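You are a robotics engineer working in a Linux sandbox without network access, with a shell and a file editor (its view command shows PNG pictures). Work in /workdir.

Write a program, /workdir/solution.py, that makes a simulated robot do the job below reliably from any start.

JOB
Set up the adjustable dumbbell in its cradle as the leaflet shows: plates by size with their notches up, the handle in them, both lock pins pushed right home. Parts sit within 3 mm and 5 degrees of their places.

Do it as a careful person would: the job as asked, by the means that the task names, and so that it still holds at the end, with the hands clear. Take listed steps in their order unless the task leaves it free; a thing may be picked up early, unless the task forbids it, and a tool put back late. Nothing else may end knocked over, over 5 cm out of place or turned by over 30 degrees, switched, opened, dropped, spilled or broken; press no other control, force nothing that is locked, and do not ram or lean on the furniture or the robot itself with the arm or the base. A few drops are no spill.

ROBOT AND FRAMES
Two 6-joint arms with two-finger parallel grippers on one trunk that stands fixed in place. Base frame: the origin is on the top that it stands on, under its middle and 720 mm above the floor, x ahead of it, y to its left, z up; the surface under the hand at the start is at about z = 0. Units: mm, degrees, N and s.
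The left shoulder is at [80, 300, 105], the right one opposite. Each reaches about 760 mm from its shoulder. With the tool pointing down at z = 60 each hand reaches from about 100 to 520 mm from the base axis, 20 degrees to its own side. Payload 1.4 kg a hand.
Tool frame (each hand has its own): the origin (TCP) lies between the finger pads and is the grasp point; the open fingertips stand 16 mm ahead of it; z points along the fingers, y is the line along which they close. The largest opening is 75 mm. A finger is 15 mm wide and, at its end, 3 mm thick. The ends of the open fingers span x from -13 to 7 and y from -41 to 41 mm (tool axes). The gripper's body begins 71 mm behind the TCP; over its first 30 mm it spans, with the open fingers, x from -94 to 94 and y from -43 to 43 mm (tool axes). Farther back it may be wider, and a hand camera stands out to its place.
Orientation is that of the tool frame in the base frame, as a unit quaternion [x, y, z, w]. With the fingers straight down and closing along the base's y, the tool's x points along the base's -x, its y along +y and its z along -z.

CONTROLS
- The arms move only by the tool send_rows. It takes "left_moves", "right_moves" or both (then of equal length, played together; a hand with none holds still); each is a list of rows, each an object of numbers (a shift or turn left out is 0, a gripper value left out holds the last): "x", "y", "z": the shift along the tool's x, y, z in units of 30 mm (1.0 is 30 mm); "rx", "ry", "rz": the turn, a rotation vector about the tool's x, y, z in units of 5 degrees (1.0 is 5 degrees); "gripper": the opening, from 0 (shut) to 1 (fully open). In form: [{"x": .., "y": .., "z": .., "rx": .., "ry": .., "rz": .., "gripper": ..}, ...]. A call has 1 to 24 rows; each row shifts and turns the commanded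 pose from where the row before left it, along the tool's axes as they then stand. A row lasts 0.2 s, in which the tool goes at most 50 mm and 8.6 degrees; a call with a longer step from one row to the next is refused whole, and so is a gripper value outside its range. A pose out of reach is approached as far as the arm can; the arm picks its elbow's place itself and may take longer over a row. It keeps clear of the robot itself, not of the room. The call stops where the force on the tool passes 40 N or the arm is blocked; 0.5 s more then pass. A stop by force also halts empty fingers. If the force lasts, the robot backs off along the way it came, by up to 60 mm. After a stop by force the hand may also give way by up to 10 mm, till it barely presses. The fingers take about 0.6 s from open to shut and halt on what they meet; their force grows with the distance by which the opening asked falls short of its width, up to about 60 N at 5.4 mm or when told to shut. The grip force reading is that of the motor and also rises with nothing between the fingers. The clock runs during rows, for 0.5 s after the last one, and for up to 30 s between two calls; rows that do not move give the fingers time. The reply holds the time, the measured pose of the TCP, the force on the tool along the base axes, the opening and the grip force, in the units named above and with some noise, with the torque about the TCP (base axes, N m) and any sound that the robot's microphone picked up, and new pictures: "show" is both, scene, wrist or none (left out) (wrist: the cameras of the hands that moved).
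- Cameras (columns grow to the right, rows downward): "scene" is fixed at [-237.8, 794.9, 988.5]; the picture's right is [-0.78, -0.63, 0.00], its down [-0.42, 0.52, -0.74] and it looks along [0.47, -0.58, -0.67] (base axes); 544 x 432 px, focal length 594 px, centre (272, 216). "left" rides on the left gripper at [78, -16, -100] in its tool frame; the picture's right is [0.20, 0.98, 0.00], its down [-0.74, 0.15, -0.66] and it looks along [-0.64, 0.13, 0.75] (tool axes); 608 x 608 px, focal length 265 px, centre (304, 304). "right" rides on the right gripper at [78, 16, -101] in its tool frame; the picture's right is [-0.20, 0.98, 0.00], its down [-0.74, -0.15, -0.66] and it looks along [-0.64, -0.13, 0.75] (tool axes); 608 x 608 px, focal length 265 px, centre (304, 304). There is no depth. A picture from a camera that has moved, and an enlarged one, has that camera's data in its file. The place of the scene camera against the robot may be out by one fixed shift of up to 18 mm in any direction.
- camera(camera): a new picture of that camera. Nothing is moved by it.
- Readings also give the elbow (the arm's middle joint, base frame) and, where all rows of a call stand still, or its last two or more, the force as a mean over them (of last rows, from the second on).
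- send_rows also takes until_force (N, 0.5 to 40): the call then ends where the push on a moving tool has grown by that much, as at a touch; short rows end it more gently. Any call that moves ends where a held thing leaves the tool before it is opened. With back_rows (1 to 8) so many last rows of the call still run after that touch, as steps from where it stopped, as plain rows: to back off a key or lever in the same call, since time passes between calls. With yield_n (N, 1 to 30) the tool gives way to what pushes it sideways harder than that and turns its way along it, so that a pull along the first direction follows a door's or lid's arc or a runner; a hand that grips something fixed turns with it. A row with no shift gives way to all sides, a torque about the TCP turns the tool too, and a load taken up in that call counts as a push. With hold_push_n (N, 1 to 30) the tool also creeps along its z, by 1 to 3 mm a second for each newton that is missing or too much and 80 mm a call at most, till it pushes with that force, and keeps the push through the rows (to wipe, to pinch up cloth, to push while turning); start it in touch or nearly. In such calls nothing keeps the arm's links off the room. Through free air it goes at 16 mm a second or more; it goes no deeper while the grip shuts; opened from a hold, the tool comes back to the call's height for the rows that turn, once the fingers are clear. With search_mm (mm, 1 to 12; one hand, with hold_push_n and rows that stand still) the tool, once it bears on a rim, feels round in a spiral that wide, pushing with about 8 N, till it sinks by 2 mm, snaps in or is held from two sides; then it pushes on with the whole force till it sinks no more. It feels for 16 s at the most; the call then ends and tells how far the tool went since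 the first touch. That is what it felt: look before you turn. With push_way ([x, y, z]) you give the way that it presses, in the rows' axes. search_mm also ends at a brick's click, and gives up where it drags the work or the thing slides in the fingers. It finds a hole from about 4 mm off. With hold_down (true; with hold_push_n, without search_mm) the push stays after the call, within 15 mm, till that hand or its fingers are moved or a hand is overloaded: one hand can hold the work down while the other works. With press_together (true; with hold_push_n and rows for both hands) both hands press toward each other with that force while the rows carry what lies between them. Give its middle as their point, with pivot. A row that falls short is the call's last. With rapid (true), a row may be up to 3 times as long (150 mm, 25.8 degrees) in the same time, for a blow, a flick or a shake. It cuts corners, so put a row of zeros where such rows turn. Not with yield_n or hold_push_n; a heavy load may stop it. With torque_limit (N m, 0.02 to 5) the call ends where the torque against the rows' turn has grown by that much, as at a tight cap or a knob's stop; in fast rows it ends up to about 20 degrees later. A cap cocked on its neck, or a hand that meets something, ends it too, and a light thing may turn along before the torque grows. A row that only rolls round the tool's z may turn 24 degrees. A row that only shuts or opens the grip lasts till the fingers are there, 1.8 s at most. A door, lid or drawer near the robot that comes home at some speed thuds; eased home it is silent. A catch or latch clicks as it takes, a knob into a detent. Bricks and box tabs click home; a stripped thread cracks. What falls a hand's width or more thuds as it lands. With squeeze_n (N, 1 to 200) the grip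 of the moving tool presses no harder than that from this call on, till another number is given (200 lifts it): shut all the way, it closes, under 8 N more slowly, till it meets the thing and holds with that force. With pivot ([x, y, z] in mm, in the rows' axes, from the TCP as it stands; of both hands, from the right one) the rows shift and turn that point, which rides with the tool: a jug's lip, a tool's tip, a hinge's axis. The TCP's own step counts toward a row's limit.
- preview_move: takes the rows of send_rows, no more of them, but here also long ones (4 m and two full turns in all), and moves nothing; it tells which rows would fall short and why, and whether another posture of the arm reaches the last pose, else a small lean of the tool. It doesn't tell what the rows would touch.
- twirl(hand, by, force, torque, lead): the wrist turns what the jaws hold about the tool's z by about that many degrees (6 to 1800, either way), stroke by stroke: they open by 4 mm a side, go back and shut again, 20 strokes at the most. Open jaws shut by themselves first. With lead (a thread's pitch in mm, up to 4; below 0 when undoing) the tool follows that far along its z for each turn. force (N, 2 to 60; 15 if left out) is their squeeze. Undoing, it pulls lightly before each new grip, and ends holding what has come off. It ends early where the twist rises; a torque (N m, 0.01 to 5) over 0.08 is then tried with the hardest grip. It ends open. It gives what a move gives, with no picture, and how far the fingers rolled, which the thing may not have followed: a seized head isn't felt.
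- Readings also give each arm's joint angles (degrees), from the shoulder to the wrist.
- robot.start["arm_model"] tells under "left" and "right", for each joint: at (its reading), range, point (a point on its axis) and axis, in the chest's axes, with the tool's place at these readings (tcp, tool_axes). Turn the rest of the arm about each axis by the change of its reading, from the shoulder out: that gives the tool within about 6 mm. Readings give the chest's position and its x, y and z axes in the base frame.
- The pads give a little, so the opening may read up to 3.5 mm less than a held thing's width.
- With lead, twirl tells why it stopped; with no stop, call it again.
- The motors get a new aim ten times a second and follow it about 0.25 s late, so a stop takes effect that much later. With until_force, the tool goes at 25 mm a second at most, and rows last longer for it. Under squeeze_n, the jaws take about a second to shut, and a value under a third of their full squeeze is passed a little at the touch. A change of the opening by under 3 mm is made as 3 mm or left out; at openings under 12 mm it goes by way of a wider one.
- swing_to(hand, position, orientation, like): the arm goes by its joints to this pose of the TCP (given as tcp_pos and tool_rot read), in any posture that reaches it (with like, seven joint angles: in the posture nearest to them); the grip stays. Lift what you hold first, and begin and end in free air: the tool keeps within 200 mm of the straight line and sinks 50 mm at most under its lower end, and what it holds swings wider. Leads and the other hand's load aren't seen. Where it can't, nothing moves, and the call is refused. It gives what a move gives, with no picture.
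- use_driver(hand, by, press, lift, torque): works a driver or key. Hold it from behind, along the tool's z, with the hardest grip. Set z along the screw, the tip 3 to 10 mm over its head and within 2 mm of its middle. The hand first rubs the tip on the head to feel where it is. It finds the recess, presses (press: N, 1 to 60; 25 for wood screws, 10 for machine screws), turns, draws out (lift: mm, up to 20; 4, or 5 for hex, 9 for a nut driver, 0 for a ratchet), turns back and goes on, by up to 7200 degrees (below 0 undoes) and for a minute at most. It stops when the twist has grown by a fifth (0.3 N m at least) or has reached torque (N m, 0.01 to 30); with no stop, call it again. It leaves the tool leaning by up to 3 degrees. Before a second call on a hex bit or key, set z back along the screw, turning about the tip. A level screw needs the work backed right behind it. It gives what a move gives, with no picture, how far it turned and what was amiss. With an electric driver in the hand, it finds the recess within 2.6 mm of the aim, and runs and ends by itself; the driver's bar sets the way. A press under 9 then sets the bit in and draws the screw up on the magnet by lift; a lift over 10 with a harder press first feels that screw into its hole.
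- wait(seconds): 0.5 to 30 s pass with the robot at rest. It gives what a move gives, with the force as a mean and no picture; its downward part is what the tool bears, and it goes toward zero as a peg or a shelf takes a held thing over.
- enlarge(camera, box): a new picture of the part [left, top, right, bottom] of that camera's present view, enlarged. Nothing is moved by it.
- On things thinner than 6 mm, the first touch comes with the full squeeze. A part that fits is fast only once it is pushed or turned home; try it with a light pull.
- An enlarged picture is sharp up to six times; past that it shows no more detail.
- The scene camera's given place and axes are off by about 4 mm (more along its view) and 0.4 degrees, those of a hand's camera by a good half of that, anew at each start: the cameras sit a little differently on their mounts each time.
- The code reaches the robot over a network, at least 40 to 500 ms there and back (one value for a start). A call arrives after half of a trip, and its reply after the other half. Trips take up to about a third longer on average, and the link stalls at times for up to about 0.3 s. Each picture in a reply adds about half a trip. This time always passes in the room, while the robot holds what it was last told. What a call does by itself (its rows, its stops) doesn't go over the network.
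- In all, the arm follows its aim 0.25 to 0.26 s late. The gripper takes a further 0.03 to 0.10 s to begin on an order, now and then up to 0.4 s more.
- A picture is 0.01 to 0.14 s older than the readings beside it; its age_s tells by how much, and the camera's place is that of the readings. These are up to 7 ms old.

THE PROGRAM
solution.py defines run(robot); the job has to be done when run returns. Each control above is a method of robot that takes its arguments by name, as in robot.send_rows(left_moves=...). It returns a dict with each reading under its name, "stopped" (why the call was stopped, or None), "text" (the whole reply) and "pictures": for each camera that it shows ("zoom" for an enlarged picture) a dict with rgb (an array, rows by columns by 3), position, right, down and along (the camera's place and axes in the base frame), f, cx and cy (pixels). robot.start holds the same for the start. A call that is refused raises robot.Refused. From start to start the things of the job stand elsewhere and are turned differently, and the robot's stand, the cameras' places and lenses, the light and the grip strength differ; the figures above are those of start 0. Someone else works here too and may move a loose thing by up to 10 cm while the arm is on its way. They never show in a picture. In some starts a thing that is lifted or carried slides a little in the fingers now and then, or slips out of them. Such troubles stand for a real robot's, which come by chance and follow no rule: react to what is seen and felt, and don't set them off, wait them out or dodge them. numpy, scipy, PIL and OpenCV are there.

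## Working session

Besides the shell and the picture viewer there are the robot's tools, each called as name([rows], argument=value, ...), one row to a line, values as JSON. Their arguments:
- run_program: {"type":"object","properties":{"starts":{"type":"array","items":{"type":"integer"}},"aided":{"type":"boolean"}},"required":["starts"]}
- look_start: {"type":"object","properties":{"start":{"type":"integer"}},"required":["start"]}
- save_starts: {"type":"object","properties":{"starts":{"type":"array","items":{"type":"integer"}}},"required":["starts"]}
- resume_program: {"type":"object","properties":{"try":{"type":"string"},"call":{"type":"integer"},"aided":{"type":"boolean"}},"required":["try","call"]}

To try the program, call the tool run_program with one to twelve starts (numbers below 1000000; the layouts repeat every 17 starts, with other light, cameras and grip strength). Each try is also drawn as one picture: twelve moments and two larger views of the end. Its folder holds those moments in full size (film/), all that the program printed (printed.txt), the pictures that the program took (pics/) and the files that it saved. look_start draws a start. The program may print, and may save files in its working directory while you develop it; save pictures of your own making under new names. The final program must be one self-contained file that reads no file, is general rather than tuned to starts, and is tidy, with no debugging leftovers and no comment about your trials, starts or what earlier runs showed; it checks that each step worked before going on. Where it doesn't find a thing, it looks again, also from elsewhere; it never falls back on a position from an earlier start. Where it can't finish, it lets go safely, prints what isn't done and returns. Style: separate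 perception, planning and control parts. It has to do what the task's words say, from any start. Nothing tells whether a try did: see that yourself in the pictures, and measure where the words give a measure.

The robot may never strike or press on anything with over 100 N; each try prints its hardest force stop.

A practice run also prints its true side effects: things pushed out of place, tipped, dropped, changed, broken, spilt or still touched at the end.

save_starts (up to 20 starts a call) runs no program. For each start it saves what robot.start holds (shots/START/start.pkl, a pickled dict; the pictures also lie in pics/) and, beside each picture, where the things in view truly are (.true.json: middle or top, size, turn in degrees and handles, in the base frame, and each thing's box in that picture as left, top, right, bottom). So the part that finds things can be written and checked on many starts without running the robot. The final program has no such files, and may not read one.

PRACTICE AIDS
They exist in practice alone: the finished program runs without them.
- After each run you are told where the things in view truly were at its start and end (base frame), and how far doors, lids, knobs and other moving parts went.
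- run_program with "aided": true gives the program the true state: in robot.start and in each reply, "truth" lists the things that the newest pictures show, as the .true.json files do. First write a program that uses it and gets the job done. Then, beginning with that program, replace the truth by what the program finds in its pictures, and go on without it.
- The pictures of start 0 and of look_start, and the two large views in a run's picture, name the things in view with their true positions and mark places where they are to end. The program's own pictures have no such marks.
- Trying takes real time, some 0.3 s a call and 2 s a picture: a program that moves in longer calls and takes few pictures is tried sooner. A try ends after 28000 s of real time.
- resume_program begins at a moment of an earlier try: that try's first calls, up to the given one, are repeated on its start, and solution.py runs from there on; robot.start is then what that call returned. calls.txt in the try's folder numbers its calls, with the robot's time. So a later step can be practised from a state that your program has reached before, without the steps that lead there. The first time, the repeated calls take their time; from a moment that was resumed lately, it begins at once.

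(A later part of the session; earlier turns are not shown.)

```bash
cd /workdir/dev; cat src/g_steps.py | head -330
```

```text
# ---------------------------------------------------------------------------------------------
# Planning: the job's steps. Each one looks before it acts and checks what it has done; after a
# Trouble it is called again, and goes on from the state that things are in.
# ---------------------------------------------------------------------------------------------

PLATE_TOPS = AXIS_HEIGHT + max(PLATE_RADIUS.values())
ATTEMPTS = 16
FREE_SPOTS = [(-10, 265), (-20, 330), (-130, 160), (-40, 390)]       # by the left end; mirrored for the right


class Bearings:
    """Finds the cradle and calibrates an arm by several views of it."""

    def __init__(self, work, side):
        self.work, self.side, self.name = work, side, f'find the cradle with the {SIDE_NAMES[side]} hand'

    def carry_out(self):
        work = self.work
        arm = work.use(self.side)
        for lookout in FIRST_LOOKOUTS:
            arm.calibration.restart(np.eye(4))
            work.travel(arm, lookout_pose(lookout, self.side), FULL_OPENING)
            if self.recognise(arm) and self.calibrate(arm):
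                return
        arm.calibration.restart(np.eye(4))
        work.busy.discard(arm)
        raise Trouble('the cradle was not found')

    def recognise(self, arm):
        view = arm.look()
        for guess in likely_poses(Evidence(view, CRADLE, []), WORK_AREA[::3], 2):
            arm.calibration.restart(CRADLE.plainest(guess))
            arm.place_view(view)
            if arm.orient(view, CRADLE.shape, least=0.42):
                return True
        return False

    def calibrate(self, arm):
        good = 0
        for lookout in [((-20, 60, 115), -20, 15), ((-20, 110, 145), -80, 20), ((20, 140, 145), 15, 20)]:
            self.work.go(arm, lookout_pose(lookout, self.side))
            good += arm.orient(arm.look(), CRADLE.shape, least=0.4)
        return good >= 2

    def put_aside(self):
        """Nothing is held yet."""


class Fitting:
    """One part's way to its place. A subclass tells how it is grasped, lifted, put in, looked at and mended."""

    def __init__(self, work, name, kind, sides, place):
        self.work, self.name, self.kind, self.sides, self.place = work, name, kind, sides, place
        self.side, self.thing = sides[0], None
        work.seats[self] = kind, place

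    @property
    def arm(self):
        return self.work.arms[self.side]

    @property
    def off(self):
        """How far the thing is from its place, as a twist."""
        return to_twist(inv(self.place) @ self.thing.pose)

    def is_in(self):
        return (np.abs(self.off) < self.MENDABLE).all()

    def carry_out(self):
        work = self.work
        if work.hold and work.hold.grasp is not self.grasp:
            self.put_aside()
        if work.lost:
            work.search()
        if self.thing not in work.loose:
            self.thing = work.find(self.kind, self.sides, self.LOOKOUT)
        if not work.hold and not self.is_in():
            self.fetch()
        if work.hold:
            self.lift()
            self.put_in()
        self.check()

    def fetch(self):
        """Takes the thing in the usual grasp; one that lies wrong for that is first put right."""
        work, thing = self.work, self.thing
        if thing.strayed or thing.missed:
            thing.strayed = True
            work.withdraw(work.arms[-self.side])
        arm = work.use(self.side)
        for _ in range(4):
            handy = thing.pose[2, 2] > 0.975 and len(thing.missed) < 3
            if not thing.strayed or handy and work.room(arm, thing, self.grasp, thing.pose) > -2:
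                return work.pick(arm, thing, self.grasp)
            grasp, rest = work.plan_regrasp(arm, thing, self.other_grasps, self.rests())
            work.pick(arm, thing, grasp)
            work.set_down(rest)
        raise Trouble(f'the {self.kind.name} still lies wrong')

    def check(self):
        """Mends what is off, then counts the thing as part of the cradle."""
        work, thing = self.work, self.thing
        work.use(self.side)
        for _ in range(4):
            fit = self.inspect()
            thing.pose = fit.pose
            if fit.support < 0.25 or not self.is_in():
                work.lose(thing, 'does not show at its place')
            if (np.abs(self.off) < self.TOLERANCE).all():
                work.loose.remove(thing)
                del work.seats[self]
                work.cradle = work.cradle.joined(self.kind.shape, self.place)
                return
            self.mend()
        raise Trouble(f'the {self.kind.name} does not sit right')

    def check_roll(self, seen):
        """Which side of a fallen thing is up shows best once it is in the hand; a wrong one has to be put right."""
        if angle_between(seen, self.thing.pose) > 20:
            self.work.hold.note(seen)
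            self.put_aside()
            raise Trouble(f'the {self.kind.name} has the wrong side up')

    def put_aside(self):
        """Puts down whatever is still in the hand."""
        hold = self.work.hold
        if hold:
            self.work.withdraw(self.work.arms[-self.side])
            hold.grasp = Grasp(inv(hold.inhand), hold.grasp.width, hold.grasp.opening)
            self.work.set_down(self.work.plan_rest(hold.arm, hold.thing, [hold.grasp], self.rests())[1])

    def on_free_spots(self, height, turns):
        return [shift(x, self.side * y, height) @ T for x, y in FREE_SPOTS for T in turns]


class PlateFitting(Fitting):
    LOOKOUT = 'behind'
    TOLERANCE, MENDABLE = [3, 3, 3, 4, 3.5, 4], [9, 5, 9, 8, 22, 8]

    def __init__(self, work, colour, end, slot):
        name = f'seat a {colour} plate in slot {slot + 1} of the {SIDE_NAMES[end]} end'
        place = shift(0, end * (FIRST_DIVIDER + SLOT_PITCH * (slot + 0.5)), AXIS_HEIGHT)
        super().__init__(work, name, PLATES[colour], [end], place)
        self.radius = radius = PLATE_RADIUS[colour]
        self.grasp = Grasp(hand_pose((-19, 0, radius - 12), 0, 20), PLATE_THICKNESS, 27, (137 - 2 * radius, 20), 0)
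        # The fingers must stay above the outer neighbour, so the plate drops the last bit by itself.
        self.drop = 2 if slot == 5 else 8 if slot == SLOTS[colour][0] else 14

    @cached_property
    def other_grasps(self):
        """By the faces, anywhere round the rim; or across the ring, from the notch to one of the flats."""
        radius, grasps = self.radius, []
        for opening, pitch, yaw, angle in product((27, 19), (10, -5, 25, -20, 40), (0, 180), range(45, 360, 45)):
            place = turn(y=angle) @ hand_pose((0, 0, radius - 16), yaw, pitch)
            grasps.append(Grasp(place, PLATE_THICKNESS, opening))
        leans = (35, 20, 10, 0, 45, 55, 72, 88, -10, -20, -35)
        for flat, lean, way, face in product((90, -90, 180, 135, -135), leans, (1, -1), EITHER_WAY):
            inner, along = (NOTCH_HALF, -0.2 * radius * np.sign(flat)) if abs(flat) == 90 else (8.5, 0)
            tip = along, (radius + inner) / 2, 7 * abs(np.sin(lean * RAD)) - 4.5
            place = face @ turn(y=flat) @ turn(x=90) @ hand_pose(tip, 90 - 90 * way, lean) @ shift(x=1.5 * (lean < 20))
            grasps.append(Grasp(place, radius - inner, radius - inner + (14 if lean < 60 else 9), shaky=flat % 90 > 0))
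        plate = [(self.kind.shape, np.eye(4))]
        return [grasp for grasp in grasps if gap(finger_bodies(grasp.pose, grasp.opening), plate) > 2]

    def rests(self):
        """Best notch up; else ever nearer to that, or flat with the notch towards the robot."""
        yaws = [turn(z=yaw) @ way for yaw in (0, 25, -25) for way in EITHER_WAY]
        upright = [self.on_free_spots(self.radius, [yaw @ turn(y=roll * sign) for yaw in yaws for sign in (1, -1)])
                   for roll in (0, 45, 90, 135, 180)]
        flat = [self.on_free_spots(PLATE_THICKNESS / 2, [turn(z=yaw) @ turn(x=90) @ way for way in EITHER_WAY])
                for yaw in (-90, -135, -45, 180, 0)]
        return upright[:3] + flat + upright[3:]

    def face_view(self):
        """The plate over its end of the cradle, as the other hand sees it."""
        other = self.work.arms[-self.side]
        self.work.park(other)
        return self.work.observe(other, box_corners((0, self.thing.pose[1, 3], 90), (110, 40, 100)))

    def sight_face(self):
        cov, others = spread(6, 0.7, 6, 0.3, 10, 0.3), self.work.around(self.thing) + self.arm.fingers
        return sight(self.face_view(), self.kind.shape, self.thing.pose, cov, others)

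    def measure(self, both_hands):
        """Measures anew how the held plate lies: its face by the other hand, its edge by the holding one."""
        work, hold = self.work, self.work.hold
        face = self.sight_face() if both_hands else None
        view = work.observe(self.arm, np.r_[box_corners((0, hold.pose[1, 3], DIVIDER_TOP), (58, 30, 0)),
                                            box_corners(hold.pose[:3, 3], (40, 8, 40))])
        slack = 0.7
        if face:
            hold.note(face.pose if face.support > 0.3 else hold.pose)
            slack = 0.7 if face.support > 0.3 else 3
        cov = spread(slack, 1.5, slack, 0.2, slack, 0.2)
        fit = sight(view, self.kind.shape, hold.pose, cov, work.around(self.thing), 0.4)
        if fit.support > 0.22:
            self.arm.calibration.learn_pad_plane(apply(inv(view.pose), fit.pose[:3, 3]))
        hold.note(fit.pose if fit.support > 0.22 else hold.pose)

    def bring(self, height, aside, both_hands=False, **options):
        """Aims the plate at a pose over its place; returns by how much it misses that."""
        self.work.carry(shift(0, aside, height) @ self.place, **options)
        self.measure(both_hands)
        return self.off - [0, aside, height, 0, 0, 0]

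    @property
    def carrying_height(self):
        return PLATE_TOPS + 10 + 1.05 * self.radius

    def lift(self):
        here = self.thing.pose
        self.work.carry(shift(z=25) @ here, at_height(levelled(here), self.carrying_height), pace=20)

    def put_in(self):
        work, place, arm = self.work, self.place, self.arm
        hover = DIVIDER_TOP + self.radius - AXIS_HEIGHT + 8
        work.carry(at_height(shift(y=-4 * self.side) @ place, self.carrying_height) @ turn(y=-12))
        work.carry(shift(0, -4 * self.side, hover + 14) @ place, pace=15)
        self.measure(both_hands=True)
        if self.thing.strayed:
            self.check_roll(roll_by_notch(self.face_view(), self.thing.pose))
        for aside in (0, 0, 2, -2, 4, -4):
            for k in range(4):
                off = self.bring(hover - 2 * k, aside, pace=6)
                if abs(off[0]) < 2.5 and abs(off[1]) < 0.7:
                    break
            if self.bring(self.drop, aside, both_hands=True, pace=5, free=False)[2] < 4.5:
                break
            work.carry(shift(0, aside, hover + 8) @ place, pace=8)
        else:
            raise Trouble(f'the {self.kind.name} does not go into its slot')
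        work.release(16)
        self.thing.pose, self.thing.strayed = place, False
        work.go(arm, at_height(arm.tool, 150), pace=15)

    def inspect(self):
        return self.sight_face()

    def mend(self):
        """Rolls a plate that hangs askew in its seat back, with the shut fingertips in its notch."""
        work, arm = self.work, self.arm
        x, _, z = apply(self.thing.pose, [0, 0, self.radius - 9])

        def tip(x, height):
            return hand_pose((x, self.place[1, 3], z + height), 0, 15)
        work.travel(arm, tip(x, 30), 0)
        for height in (14, 0):
            work.observe(arm)
            work.go(arm, tip(x, height), pace=5, free=height > 0)
        work.go(arm, tip(-3.5 * np.sign(x), 0), pace=3, free=False)
        work.go(arm, tip(0, 0), tip(0, 40), pace=6)


class HandleFitting(Fitting):
    LOOKOUT = 'middle'
    TOLERANCE, MENDABLE = [3, 3, 3.5, 3, 4, 3], [5, 5, 5, 4, 6, 4]
    CARRYING_HEIGHT = PLATE_TOPS + COLLAR_RADIUS + 15

    def __init__(self, work):
        super().__init__(work, 'lay the handle in the plates', HANDLE, [RIGHT, LEFT], shift(z=AXIS_HEIGHT))
        self.other_grasps = [Grasp(hand_pose((0, 0, 0), yaw, 8, tilt) @ shift(z=FINGERTIP - 3), 28, 50)
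                             for tilt in range(0, 360, 15) for yaw in (90, -90)]
        self.grasp, self.seen = None, None

    def rests(self):
        """Before the cradle; best with its holes down, else ever nearer to that."""
        return [[shift(x, 0, COLLAR_RADIUS) @ way @ turn(y=sign * roll)
                 for x in (-140, -170) for way in EITHER_WAY for sign in (1, -1)] for roll in range(0, 181, 45)]

    def fetch(self):
        self.side = LEFT if (inv(self.work.arms[RIGHT].calibration.base) @ self.thing.pose)[1, 3] > 70 else RIGHT
        self.grasp = Grasp(hand_pose((0, 0, 0), -90 * self.side, 8, 16) @ shift(z=FINGERTIP - 3), 28, 60, (100, 50), 0)
        super().fetch()

    def lift(self):
        self.work.carry(at_height(levelled(self.thing.pose), self.CARRYING_HEIGHT), pace=12)

    def measure(self):
        """Along its axis the holding hand sees the handle better, across it the other hand does."""
        work, thing = self.work, self.thing
        work.look_at_held(spread(1, 1, 1, 3, 1, 1))
        view = work.observe(work.arms[-self.side])
        cov = spread(2, 2, 1.5, 0.7, 1, 0.7)
        fit = sight(view, HANDLE.shape, thing.pose, cov, work.around(thing) + self.arm.fingers, 0.45)
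        self.seen = to_twist(inv(self.place) @ fit.pose) if fit.support > 0.28 else self.off
        self.seen[1] += 0.7 * (self.off[1] - self.seen[1])
        return view

    def bring(self, height, aside=0.0, **options):
        """Moves the handle by as much as it was last seen to be off; returns whether it got down that far."""
        correction = shift(0, aside, height) @ self.place @ inv(self.place @ from_twist(self.seen))
        self.work.go(self.arm, correction @ self.arm.tool, **options)
        self.measure()
        return self.seen[2] < height + 4.5

    def steer(self, height, across, along, aside=0.0):
        for k in (3, 2, 1, 0):
            if not self.bring(height + k, aside, pace=6) and self.seen[2] > height + 10:
                return False
            if abs(self.seen[0]) + abs(self.seen[5]) * RAD * 160 < across and abs(self.seen[1] - aside) < along:
                break
        return True

    def put_in(self):
        work, arm = self.work, self.arm
        work.look_at_held(spread(2, 2, 2, 3, 3, 2))
        work.travel(work.arms[-self.side], hand_pose((0, -self.side * 235, 215), 90 * self.side, 35, 18), FULL_OPENING)
        for x in (-32, 0):       # from each of these places the bar hides another part of the collar
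            work.carry(at_height(shift(x) @ self.place, self.CARRYING_HEIGHT), pace=15)
            self.check_roll(roll_by_hole(self.measure(), self.place @ from_twist(self.seen)))
        if not (self.steer(98, 4, 1.2) and self.steer(78, 4, 2) and self.steer(64, 1.8, 2)):
            raise Trouble('the handle does not pass the plates')
        for aside in (0, 0, 0, 1, -1, 2, -2):
            if not self.steer(28, 3, 0.7, aside):
                raise Trouble('the handle does not go into the notches')
            if self.bring(10, aside, pace=5, free=False):
                break
        else:
            raise Trouble('the handle does not go down between the dividers')
        self.bring(-4, pace=5, free=False)
        if self.seen[2] > 4:
            raise Trouble('the handle does not go down into its seats')
        work.release(45)
        self.thing.pose, self.thing.strayed = self.place, False
        work.go(arm, shift(z=100) @ arm.tool, pace=15)

    def inspect(self):
        view = self.work.observe(self.arm)
        return sight(view, HANDLE.shape, self.place, spread(2, 1, 3, 1, 3, 1), self.work.around(self.thing))
```

```bash
cd /workdir/dev; sed -n 330,520p src/g_steps.py
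```

```text
    def mend(self):
        self.fetch()
        self.lift()
        self.put_in()


class PinFitting(Fitting):
    LOOKOUT = 'before'
    TOLERANCE, MENDABLE = [3, 2.2, 3, 5, 180, 5], [6, PIN_LENGTH + 20, 6, 8, 180, 8]
    GRIP_POINT, PUSH = 15.5, 14.0

    def __init__(self, work, end):
        face = FIRST_DIVIDER + SLOT_PITCH * 5.5 + PLATE_THICKNESS / 2
        super().__init__(work, f'push the {SIDE_NAMES[end]} lock pin home', PIN, [end],
                         turn(z=90 - 90 * end) @ shift(0, face, AXIS_HEIGHT - HOLE_DROP))
        self.bare_spot = self.place @ shift(-70 * end, PIN_LENGTH + 76, 8)
        tool = hand_pose((0, self.GRIP_POINT, 0), 90, -34) @ shift(z=5)
        self.grasp = Grasp(tool, 2 * KNOB_RADIUS, 50, (90, 45, 15), 0)
        by_knob = [Grasp(hand_pose((0, 11, -6), yaw, pitch), 2 * KNOB_RADIUS, 45)
                   for pitch in (10, -15, 30) for yaw in (90, -90)]
        by_shaft = [Grasp(turn(y=roll) @ hand_pose((0, -60, -5), 90 * way, 30 * way), 8, 35)     # for one on its end
                    for roll in range(0, 360, 30) for way in (1, -1)]
        self.other_grasps = by_knob + by_shaft

    def rests(self):
        yaws = [turn(z=90 - 90 * self.side + yaw) for yaw in (0, 25, -25, 90, -90, 135, -135)]
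        spots = [shift(x, self.side * y, KNOB_RADIUS) for x, y in ((-10, 330), (-180, 300))]
        return [[spot @ yaw @ turn(y=roll) for spot in spots for yaw in group for roll in rolls]
                for rolls in ([0], range(30, 360, 30)) for group in (yaws[:3], yaws[3:])]

    def carry_out(self):
        """A pin that got lost in its hole is looked for there first."""
        if self.thing in self.work.lost and self.is_in():
            self.face_hole()
            fit = self.inspect()
            if fit.support > 0.35:
                self.work.regain(self.thing, fit.pose)
        super().carry_out()

    def face_hole(self):
        self.work.travel(self.work.use(self.side), self.place @ shift(0, PIN_LENGTH + 25, 12) @ self.grasp.pose, 50)

    def draw_out(self):
        if self.work.hold and self.is_in():
            self.work.carry(self.place @ shift(y=PIN_LENGTH + 25), pace=6, free=False)

    def put_aside(self):
        self.draw_out()
        super().put_aside()

    def lift(self):
        self.draw_out()
        self.work.carry(at_height(levelled(self.thing.pose), max(60, self.thing.pose[2, 3] + 15)), pace=10)

    @property
    def tip(self):
        """Where the pin's tip is from the mouth of its hole."""
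        return apply(inv(self.place) @ self.thing.pose, [0, -PIN_LENGTH, 0])

    def observe(self):
        """The cradle's ends may lie in shadow, so the picture is read warily."""
        return self.work.observe(self.arm, wary=True)

    def measure(self):
        """Takes the pin over the bare bench, where its outline shows well, and measures how it is held."""
        hold = self.work.hold
        self.work.carry(self.bare_spot, pace=15)
        fit = sight_held_pin(self.arm.look(), hold.pose, self.GRIP_POINT)
        hold.note(fit.pose if fit.support > 0.25 else hold.pose)
        if abs((self.grasp.pose @ hold.inhand)[2, 1]) > np.sin(8 * RAD):
            self.put_aside()
            raise Trouble('the pin has turned in the fingers')

    def sight_hole(self, view, hole):
        """Where the hole shows in the plate's face, from where it should be; the given place if it doesn't show."""
        plate = (PLATES['red'].blocks, self.place @ shift(0, -PLATE_THICKNESS / 2, HOLE_DROP))
        fit = sight(view, HOLE, self.place, spread(2, 0.05, 2, 0.05, 0.05, 0.05), [plate, (PIN.shape, self.thing.pose)])
        return (inv(self.place) @ fit.pose)[:3, 3] if fit.support > 0.45 and fit.count > 30 else hole

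    def lead_tip(self, *tips, **options):
        """Takes the tip through these points, given from the mouth of the hole."""
        self.work.carry(*[self.place @ shift(x, y + PIN_LENGTH, z) for x, y, z in tips], **options)

    def bring(self, *tips, **options):
        self.lead_tip(*tips, **options)
        return self.observe()

    def enter(self):
        """Puts the tip into the hole and returns the hole's place.

        One camera can't tell well how far off the tip is, so it comes along the line of sight, where that
        doesn't matter. Each try has the same run-up, so that the joints' friction and play work alike in all.
        """
        hole, allowance = np.zeros(3), np.array([0, 0, 1.1])       # coming from above, the tip tends to end low
        for _ in range(4):
            self.measure()
            self.bring((0, 15, 22), pace=12)
            view = self.bring((0, 12, 0), pace=6)
            hole = self.sight_hole(view, hole)
            line = (inv(self.place) @ view.pose)[:3, 3] - self.tip
            line /= line[1]
            for _ in range(6):
                self.lead_tip(hole + 20 * line, pace=8, free=False)
                hole = self.sight_hole(self.bring(hole + 6 * line, pace=4), hole)
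                if np.linalg.norm(self.tip - hole - self.tip[1] * line) < 1.3:
                    break
            self.bring(hole + allowance, hole + allowance - [0, 10, 0], pace=3, free=False)
            if self.tip[1] < -6:
                return hole
            allowance -= np.clip(0.4 * (self.tip - hole), -1.2, 1.2) * [1, 0, 1]
            self.bring(hole + [0, 20, 0], pace=8)
        raise Trouble('the pin does not find its hole')

    def put_in(self):
        work, arm = self.work, self.arm
        work.cradle = work.cradle.joined(HOLE, self.place)
        if self.thing.strayed:
            work.travel(arm, shift(z=20) @ self.bare_spot @ inv(work.hold.inhand))
        hole = self.enter()
        for depth in (40, 70, PIN_LENGTH - 2):
            self.bring(hole - [0, depth, 0], pace=5, free=False)
            if self.tip[1] > 22 - depth:
                raise Trouble('the pin sticks in its hole')
        work.release(50)
        self.thing.strayed = False
        self.back_off()
        self.mend()

    def back_off(self):
        tool = self.arm.tool
        self.work.go(self.arm, shift(y=self.side * 20) @ tool, shift(0, self.side * 45, 12) @ tool, pace=6)

    def inspect(self):
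        if self.arm.tool[2, 3] > 100:
            self.face_hole()
        view, others, cov = self.observe(), self.work.around(self.thing), spread(0.7, 4, 0.7, 0.5, 0.1, 0.5)
        fit = sight(view, PIN.shape, self.place, cov, others)
        if fit.support < 0.3:
            fits = [sight(view, PIN.shape, self.place @ shift(y=out), cov, others, 0) for out in range(6, 96, 6)]
            fit = max(fit, *fits, key=lambda fit: fit.support)
        too_deep = max(0, -(inv(self.place) @ fit.pose)[1, 3])       # the knob can't pass the plate
        return fit._replace(pose=fit.pose @ shift(y=too_deep))

    def mend(self):
        """Pushes the pin right home, with the shut fingertips on its knob."""
        work, arm = self.work, self.arm

        def tip(gap):
            return self.place @ hand_pose((0, KNOB_LENGTH + 6 + gap, -4), 90, -34)
        arm.grip(0)
        work.go(arm, tip(self.off[1] + 12), pace=8)
        self.observe()
        work.go(arm, tip(0), pace=4, free=False)
        arm.bear((0, 0, FINGERTIP), (0, self.side * self.PUSH, 0))
        try:
            work.go(arm, tip(0), pace=4, free=False)
        finally:
            arm.bear()
        self.thing.pose = self.place
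        self.back_off()


def job_steps(work):
    """The leaflet's steps, in their order."""
    bearings = [Bearings(work, side) for side in SIDE_NAMES]
    plates = [PlateFitting(work, colour, end, slot)
              for colour in PLATES for end in SIDE_NAMES for slot in SLOTS[colour]]
    return [*bearings, *plates, HandleFitting(work), *[PinFitting(work, end) for end in SIDE_NAMES]]


def attempt(robot, action):
    for _ in range(ATTEMPTS):
        try:
            action()
            return True
        except (Trouble, robot.Refused) as trouble:
            print(f'Trouble: {trouble}.')
    return False


def run(robot):
    work = Workplace(robot)
    steps = job_steps(work)
    while steps and attempt(robot, steps[0].carry_out):
        steps.pop(0)
    if steps:
        attempt(robot, steps[0].put_aside)
    attempt(robot, work.clear_hands)
    print('Not done: ' + '; '.join(step.name for step in steps) + '.' if steps else 'The dumbbell is set up.')
```

```bash
cd /workdir/dev; cat src/a_base.py src/e_control.py
```

```text
"""Sets up the adjustable dumbbell in its cradle: plates by size, the handle, both lock pins.

The file has four parts: the shapes of the things, perception (fitting those shapes to the
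hand cameras' pictures), control (arms with soft, rubbing joints) and planning (the job's steps).
Lengths are in mm, angles in degrees, and a pose is a 4x4 matrix.
"""
from collections import namedtuple
from contextlib import suppress
from functools import cache, cached_property
from itertools import product

import cv2
import numpy as np
from scipy.optimize import lsq_linear
from scipy.spatial import ConvexHull
from scipy.spatial.transform import Rotation

RAD = np.pi / 180


def pose(p=(0, 0, 0), R=None):
    T = np.eye(4)
    T[:3, 3] = p
    if R is not None:
        T[:3, :3] = R
    return T


def turn(x=0.0, y=0.0, z=0.0):
    """The pose that only turns, by a rotation vector."""
    return pose(R=Rotation.from_rotvec([x, y, z], degrees=True).as_matrix())


def shift(x=0.0, y=0.0, z=0.0):
    return pose((x, y, z))


def inv(T):
    return pose(-T[:3, :3].T @ T[:3, 3], T[:3, :3].T)


def apply(T, points):
    """The points as moved by the pose T, or by each of a stack of poses."""
    moved = np.asarray(points, float) @ T[..., :3, :3].swapaxes(-1, -2)
    return moved + (T[:3, 3] if T.ndim == 2 else T[:, None, :3, 3])


def from_twist(x):
    """The pose for six numbers, a shift and a rotation vector; or a pose for each row of six."""
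    x = np.asarray(x, float)
    T = np.zeros(x.shape[:-1] + (4, 4))
    T[..., :3, :3] = Rotation.from_rotvec(x[..., 3:] * RAD).as_matrix()
    T[..., :3, 3], T[..., 3, 3] = x[..., :3], 1
    return T


def to_twist(T):
    return np.r_[T[:3, 3], Rotation.from_matrix(T[:3, :3]).as_rotvec(degrees=True)]


def adjoint(T):
    """Carries a small twist from the frame T to the frame that T is given in."""
    R = T[:3, :3]
    return np.block([[R, np.cross(T[:3, 3], R.T).T * RAD], [np.zeros((3, 3)), R]])


def spread(*sigmas):
    """A twist's covariance from six standard deviations, or from one for shifts and one for turns."""
    return np.diag(np.repeat(sigmas, 6 // len(sigmas)).astype(float) ** 2)


def carried(T, cov):
    return adjoint(T) @ cov @ adjoint(T).T


def heading(T):
    """The turn about the vertical that brings the base's y axis to the y axis of T."""
    return np.degrees(np.arctan2(-T[0, 1], T[1, 1]))


def levelled(T):
    return shift(*T[:3, 3]) @ turn(z=heading(T))


def at_height(T, z):
    return shift(z=z - T[2, 3]) @ T


def angle_between(a, b):
    return np.linalg.norm(to_twist(inv(a) @ b)[3:])


def box_corners(middle, halves):
    return middle + (np.indices((2, 2, 2)).reshape(3, -1).T * 2 - 1) * halves
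# ---------------------------------------------------------------------------------------------
# Control. Poses are given in the cradle's frame; each arm learns from its pictures of the
# cradle where it stands in that frame and by how much its joint readings are off.
# ---------------------------------------------------------------------------------------------

LEFT, RIGHT = 1, -1                                              # also the signs of the cradle's two ends
SIDE_NAMES = {LEFT: 'left', RIGHT: 'right'}
JOINTS = [0, 1, 3, 4, 5, 6]                                      # the readings that belong to a joint
FRICTION = np.array([0.3, 0.65, 0.62, 0.45, 0.52, 0.45])        # a moving joint's lag, degrees
STIFFNESS = np.array([80, 80, 80, 10, 10, 10]) * 1000 * RAD      # N mm for each degree
ELBOW, LEAST_ELBOW = 2, 22.0                                     # a stretched arm is hard to steer
FULL_OPENING = 75.0
ROWS_PER_CALL = 24
LEAST_CRADLE_POINTS = 200                                        # a mere sliver of the cradle misleads

OFFSETS, MOUNT, STAND, PLAY = slice(0, 6), slice(6, 12), slice(12, 18), slice(18, 24)
CALIBRATION_SIGMA = np.r_[2, 2, 2, 5, 3, 3, 1.5, 1.5, 1.5, 0.2, 0.2, 0.2, 30, 30, 2, 0.2, 0.2, 10, [0.15] * 6]


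class Chain:
    """An arm's joints, as the robot describes them."""

    def __init__(self, model, chest):
        self.at = np.array(model['at'])[JOINTS]
        self.limits = np.array(model['range'], float)[JOINTS]
        self.limits[ELBOW, 0] = LEAST_ELBOW
        self.points = apply(chest, np.array(model['point'])[JOINTS])
        axes = np.array(model['axis'])[JOINTS] @ chest[:3, :3].T
        self.axes = axes / np.linalg.norm(axes, axis=1)[:, None]
        self.home = chest @ pose(model['tcp'], Rotation.from_matrix(np.transpose(model['tool_axes'])).as_matrix())

    def forward(self, q):
        """The tool's pose, and its shift and turn for each degree of each joint."""
        turns = Rotation.from_rotvec(self.axes * (q - self.at)[:, None], degrees=True).as_matrix()
        T, points, axes = np.eye(4), [], []
        for point, axis, R in zip(self.points, self.axes, turns):
            points.append(apply(T, point))
            axes.append(T[:3, :3] @ axis)
            T = T @ pose(point - R @ point, R)
        T = T @ self.home
        return T, np.c_[np.cross(axes, T[:3, 3] - points) * RAD, axes].T

    def inverse(self, goal, q, limits=None):
        """Joint angles for a pose; at a limit the tool's position counts for more than its turn."""
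        low, high = (-np.inf, np.inf) if limits is None else limits.T
        weight = np.repeat([1, 0.4], 3)
        for _ in range(40):
            T, rates = self.forward(q)
            miss = weight * np.r_[goal[:3, 3] - T[:3, 3], to_twist(goal @ inv(T))[3:]]
            damping = np.eye(6) * np.sqrt(0.05 * np.linalg.norm(miss[:3]) + 0.005 * np.linalg.norm(miss[3:]))
            step = lsq_linear(np.r_[weight[:, None] * rates, damping], np.r_[miss, np.zeros(6)],
                              (low - q, high - q), 'bvls').x
            q = q + step / max(1, np.abs(step).max() / 20)
            if np.abs(step).max() < 1e-3:
                break
        return q


class Calibration:
    """A Kalman filter over joint offsets, the camera's mount, the arm's stand and the joints' play."""

    def __init__(self, chain, mount):
        self.chain, self.nominal_mount = chain, mount
        self.restart(np.eye(4))

    def restart(self, cradle):
        """Begins anew from a rough pose of the cradle in the base frame."""
        self.cradle, self.state, self.cov = cradle, np.zeros(24), np.diag(CALIBRATION_SIGMA ** 2)

    @property
    def base(self):
        """The pose of the robot's base."""
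        return inv(self.cradle @ from_twist(self.state[STAND]))

    @property
    def mount(self):
        return self.nominal_mount @ from_twist(self.state[MOUNT])

    def tool(self, q, state=None):
        x = self.state if state is None else state
        return inv(self.cradle @ from_twist(x[STAND])) @ self.chain.forward(q + x[OFFSETS] + x[PLAY])[0]

    def joints(self, tool, near):
        error = self.state[OFFSETS] + self.state[PLAY]
        limits = self.chain.limits + [4, -4] + error[:, None]
        return self.chain.inverse(self.cradle @ from_twist(self.state[STAND]) @ tool, near + error, limits) - error

    def camera(self, q, state=None):
        x = self.state if state is None else state
        return self.tool(q, x) @ self.nominal_mount @ from_twist(x[MOUNT])

    def rates(self, q, state):
        """The twist that the cradle seems to make in the picture for each number of the state."""
        here = self.camera(q, state)
        return np.array([to_twist(here @ inv(self.camera(q, state + d))) for d in np.eye(24) * 0.01]).T / 0.01

    def loosen(self, drift=0.03):
        """Forgets the play, which changes with each move, and lets the offsets drift."""
        self.cov[PLAY, :] = self.cov[:, PLAY] = 0
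        self.cov[PLAY, PLAY] = np.diag(CALIBRATION_SIGMA[PLAY] ** 2)
        self.cov[OFFSETS, OFFSETS] += np.eye(6) * drift ** 2

    def doubt(self, q):
        rates = self.rates(q, self.state)
        return rates @ self.cov @ rates.T

    def learn(self, q, fit):
        prior = self.state.copy()
        prior[PLAY] = 0
        x = prior
        for _ in range(3):
            rates = self.rates(q, x)
            gain = self.cov @ rates.T @ np.linalg.inv(rates @ self.cov @ rates.T + fit.cov)
            x = prior + gain @ (to_twist(self.camera(q, x) @ fit.pose) + rates @ (x - prior))
        self.state, self.cov = x, self.cov - gain @ rates @ self.cov

    def learn_pad_plane(self, seen):
        """A plate's middle, seen here from the camera, lies midway between the pads: that shows the mount."""
        def off_plane(x):
            return apply(self.nominal_mount @ from_twist(x[MOUNT]), seen)[1]
        miss = off_plane(self.state)
        rates = np.array([off_plane(self.state + d) - miss for d in np.eye(24) * 0.01]) / 0.01
        self.cov[MOUNT, MOUNT] += np.diag([0.1, 0.1, 0.1, 0, 0, 0]) ** 2
        gain = self.cov @ rates / (rates @ self.cov @ rates + 0.6 ** 2 + (miss / 2) ** 2)
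        self.state, self.cov = self.state - gain * miss, self.cov - np.outer(gain, rates @ self.cov)


def between(a, b, part):
    turned = to_twist(inv(a) @ b)[3:] * part
    return pose(a[:3, 3] + (b[:3, 3] - a[:3, 3]) * part, (a @ turn(*turned))[:3, :3])


def as_row(a, b):
    """The row that takes the tool from one pose to the other."""
    twist = to_twist(inv(a) @ b) / np.repeat([30, 5], 3)
    return dict(zip(('x', 'y', 'z', 'rx', 'ry', 'rz'), twist.tolist()))


def sample_path(stops, pace):
    """One pose for each row along straight lines through the stops, easing in and out."""
    steps = [to_twist(inv(a) @ b) for a, b in zip(stops, stops[1:])]
    marks = np.cumsum([0] + [max(np.linalg.norm(s[:3]), 5 * np.linalg.norm(s[3:]), 1e-3) for s in steps])
    count = int(np.ceil(marks[-1] / pace)) + 3
    speed = np.minimum(1, np.minimum((np.arange(count) + 1) / 2, (count - np.arange(count)) ** 2 / 12))
    places = np.interp(np.cumsum(speed) / speed.sum() * marks[-1], marks, np.arange(len(stops)))
    legs = np.minimum(places.astype(int), len(steps) - 1)
    return [between(stops[k], stops[k + 1], place - k) for k, place in zip(legs, places)]


class Arm:
    """Moves one hand. Its joints lag by their friction and sag under a load, so it aims past its goal."""

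    def __init__(self, robot, sign):
        start, side = robot.start, SIDE_NAMES[sign]
        self.robot, self.sign, self.side = robot, sign, side
        self.chain = Chain(start['arm_model'][side], pose(start['chest position'], np.transpose(start['chest axes'])))
        self.read(start)
        self.wide = View(start['pictures'][side])
        self.calibration = Calibration(self.chain, inv(self.chain.forward(self.q)[0]) @ self.wide.reported)
        self.aim, self.bias = self.q.copy(), np.zeros(6)
        self.bear()

    def read(self, reply):
        get = lambda name: reply[f'{self.side}_{name}']
        tcp = pose(get('tcp_pos'), Rotation.from_quat(get('tool_rot')).as_matrix())
        self.q = self.chain.inverse(tcp, np.array(get('joint angles'))[JOINTS])
        self.width, self.force = get('width'), np.array(get('contact_force'))
        beyond = f'{self.side} hand out of reach' in reply['text']
        self.stopped = reply['stopped'] or ('out of reach' if beyond else None)

    @property
    def tool(self):
        return self.calibration.tool(self.q)

    def bear(self, point=(0, 0, 0), force=(0, 0, 0)):
        """Notes the force that is to act on the hand from now on, at a point in the tool's frame."""
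        self.load = np.array(point, float), self.calibration.cradle[:3, :3] @ force

    def sag(self, q):
        """How far the joints yield to the load."""
        (T, rates), (point, force) = self.chain.forward(q), self.load
        return np.r_[force / RAD, np.cross(T[:3, :3] @ point, force)] @ rates / STIFFNESS

    def send(self, rows, **options):
        self.read(self.robot.send_rows(**{f'{self.side}_moves': rows}, **options))

    def move(self, *stops, pace=25.0, opening=None, free=True, **options):
        """Goes through the stops; returns False if the robot stopped it. A free move touches nothing."""
        begin, q = self.q, self.q
        lean = np.clip((self.aim - self.bias + self.sag(q) - q) / FRICTION, -1, 1)
        aims = []
        for tool in sample_path([self.tool, *stops], pace):
            ahead = self.calibration.joints(tool, q)
            lean = np.clip(lean + (ahead - q) / 0.02, -1, 1)
            q = ahead
            aims.append(np.clip(q + self.bias - self.sag(q) + FRICTION * lean, *(self.chain.limits + [1, -1]).T))
        if not self.follow(aims, opening, **options):
            return False
        if free and np.linalg.norm((self.calibration.tool(q) - self.tool)[:3, 3]) > 30:
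            self.relax()
            self.stopped = 'something is in the way'
            return False
        if free:
            slack = self.aim + self.sag(self.q) - self.q
            sliding = (np.abs(self.q - begin) > 0.15) & (np.abs(lean) == 1)
            self.bias += np.where(sliding, 0.6 * (slack - FRICTION * lean - self.bias), 0)
            self.bias = np.clip(self.bias, slack - 1.2 * FRICTION, slack + 1.2 * FRICTION)
        return True

    def follow(self, aims, opening=None, **options):
        rows, T = [], self.chain.forward(self.aim)[0]
        for aim in aims:
            goal = self.chain.forward(aim)[0]
            whole = to_twist(inv(T) @ goal)
            pieces = int(max(np.linalg.norm(whole[:3]) / 48, np.linalg.norm(whole[3:]) / 8.2)) + 1
            for piece in range(pieces, 0, -1):
                ahead = between(T, goal, 1 / piece)
                rows.append(as_row(T, ahead))
                T = ahead
        if opening is not None:
            rows[0]['gripper'] = opening / FULL_OPENING
        for k in range(0, len(rows), ROWS_PER_CALL):
            self.send(rows[k:k + ROWS_PER_CALL], **options)
            if self.stopped:
                if 'left the tool' in self.stopped:
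                    self.bear()
                self.aim, self.bias = self.q - self.sag(self.q), np.zeros(6)
                return False
        self.aim = aims[-1]
        return True

    def solve(self, tool):
        """Joint angles for a pose, or for the nearest one within the joints' limits."""
        return self.calibration.joints(tool, self.chain.at)

    def reaches(self, tool, lean=0.5):
        """Whether the tool gets there, leaning by no more than this."""
        miss = np.abs(to_twist(inv(tool) @ self.calibration.tool(self.solve(tool))))
        return miss[:3].max() < lean / 3 + 0.3 and miss[3:].max() < lean and not overhang(tool)

    def may_pass(self, *stops):
        """Asks the robot whether the hand gets through these stops clear of the robot's own body."""
        tools = [self.chain.forward(q)[0] for q in (self.aim, *map(self.solve, stops))]
        rows = [as_row(a, b) for a, b in zip(tools, tools[1:])]
        return 'short' not in self.robot.preview_move(**{f'{self.side}_moves': rows})['text']

    def way(self, start, goal):
        """Stops along a straight line, with the hand turning the way that its joints allow."""
        count = int(angle_between(start, goal) // 40) * 3
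        joints = np.linspace(self.solve(start), self.solve(goal), count + 2)[1:-1]
        places = np.linspace(start[:3, 3], goal[:3, 3], count + 2)[1:-1]
        return [start, *[pose(p, self.calibration.tool(q)[:3, :3]) for p, q in zip(places, joints)], goal]

    def relax(self):
        """Takes back the push that the arm has built up against whatever it touches."""
        rest = self.q + self.bias - self.sag(self.q)
        self.follow([(self.aim + rest) / 2, rest, rest])

    def grip(self, opening, squeeze=200):
        self.send([{'gripper': opening / FULL_OPENING}], squeeze_n=squeeze)

    def look(self, points=None):
        """A new picture, with the hand's own fingers noted in it; enlarged round the points if any are given."""
        if points is None:
            view = self.wide = View(self.robot.camera(camera=self.side)['pictures'][self.side])
        else:
            size = self.wide.size
            px = np.clip(self.wide.pixels(apply(inv(self.calibration.camera(self.q)), points)), 0, size)
            half = int(np.clip(np.ptp(px, axis=0).max() / 2 + 10, 55, size.min() / 2))
            middle = np.clip((px.min(0) + px.max(0)) / 2, half, size - half).astype(int)
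            box = np.r_[middle - half, middle + half].tolist()
            view = View(self.robot.enlarge(camera=self.side, box=box)['pictures']['zoom'])
        self.q = self.chain.inverse(view.reported @ inv(self.calibration.nominal_mount), self.q)
        self.calibration.loosen()
        self.place_view(view)
        return view

    def place_view(self, view):
        view.pose, view.doubt = self.calibration.camera(self.q), self.calibration.doubt(self.q)
        view.add_hand(inv(self.calibration.mount), self.width)

    def orient(self, view, cradle, others=(), least=0.3):
        """Corrects the calibration and the view's pose by the cradle; returns whether it showed."""
        others = seen_from(view, others)
        count = len(visible_edges(view, cradle, inv(view.pose), others, 3.0).points)
        if count < LEAST_CRADLE_POINTS * (0.45 if view.wary else 1):
            return False
        for _ in range(2):
            fit = locate(view, cradle, inv(view.pose), 2 * view.doubt, others, 0.62)
            if fit.support >= least:
                self.calibration.learn(self.q, fit)
                self.place_view(view)
                return True
            self.calibration.loosen(0.4)
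            self.place_view(view)
        return False

    @property
    def fingers(self):
        return finger_bodies(self.tool, self.width)
```

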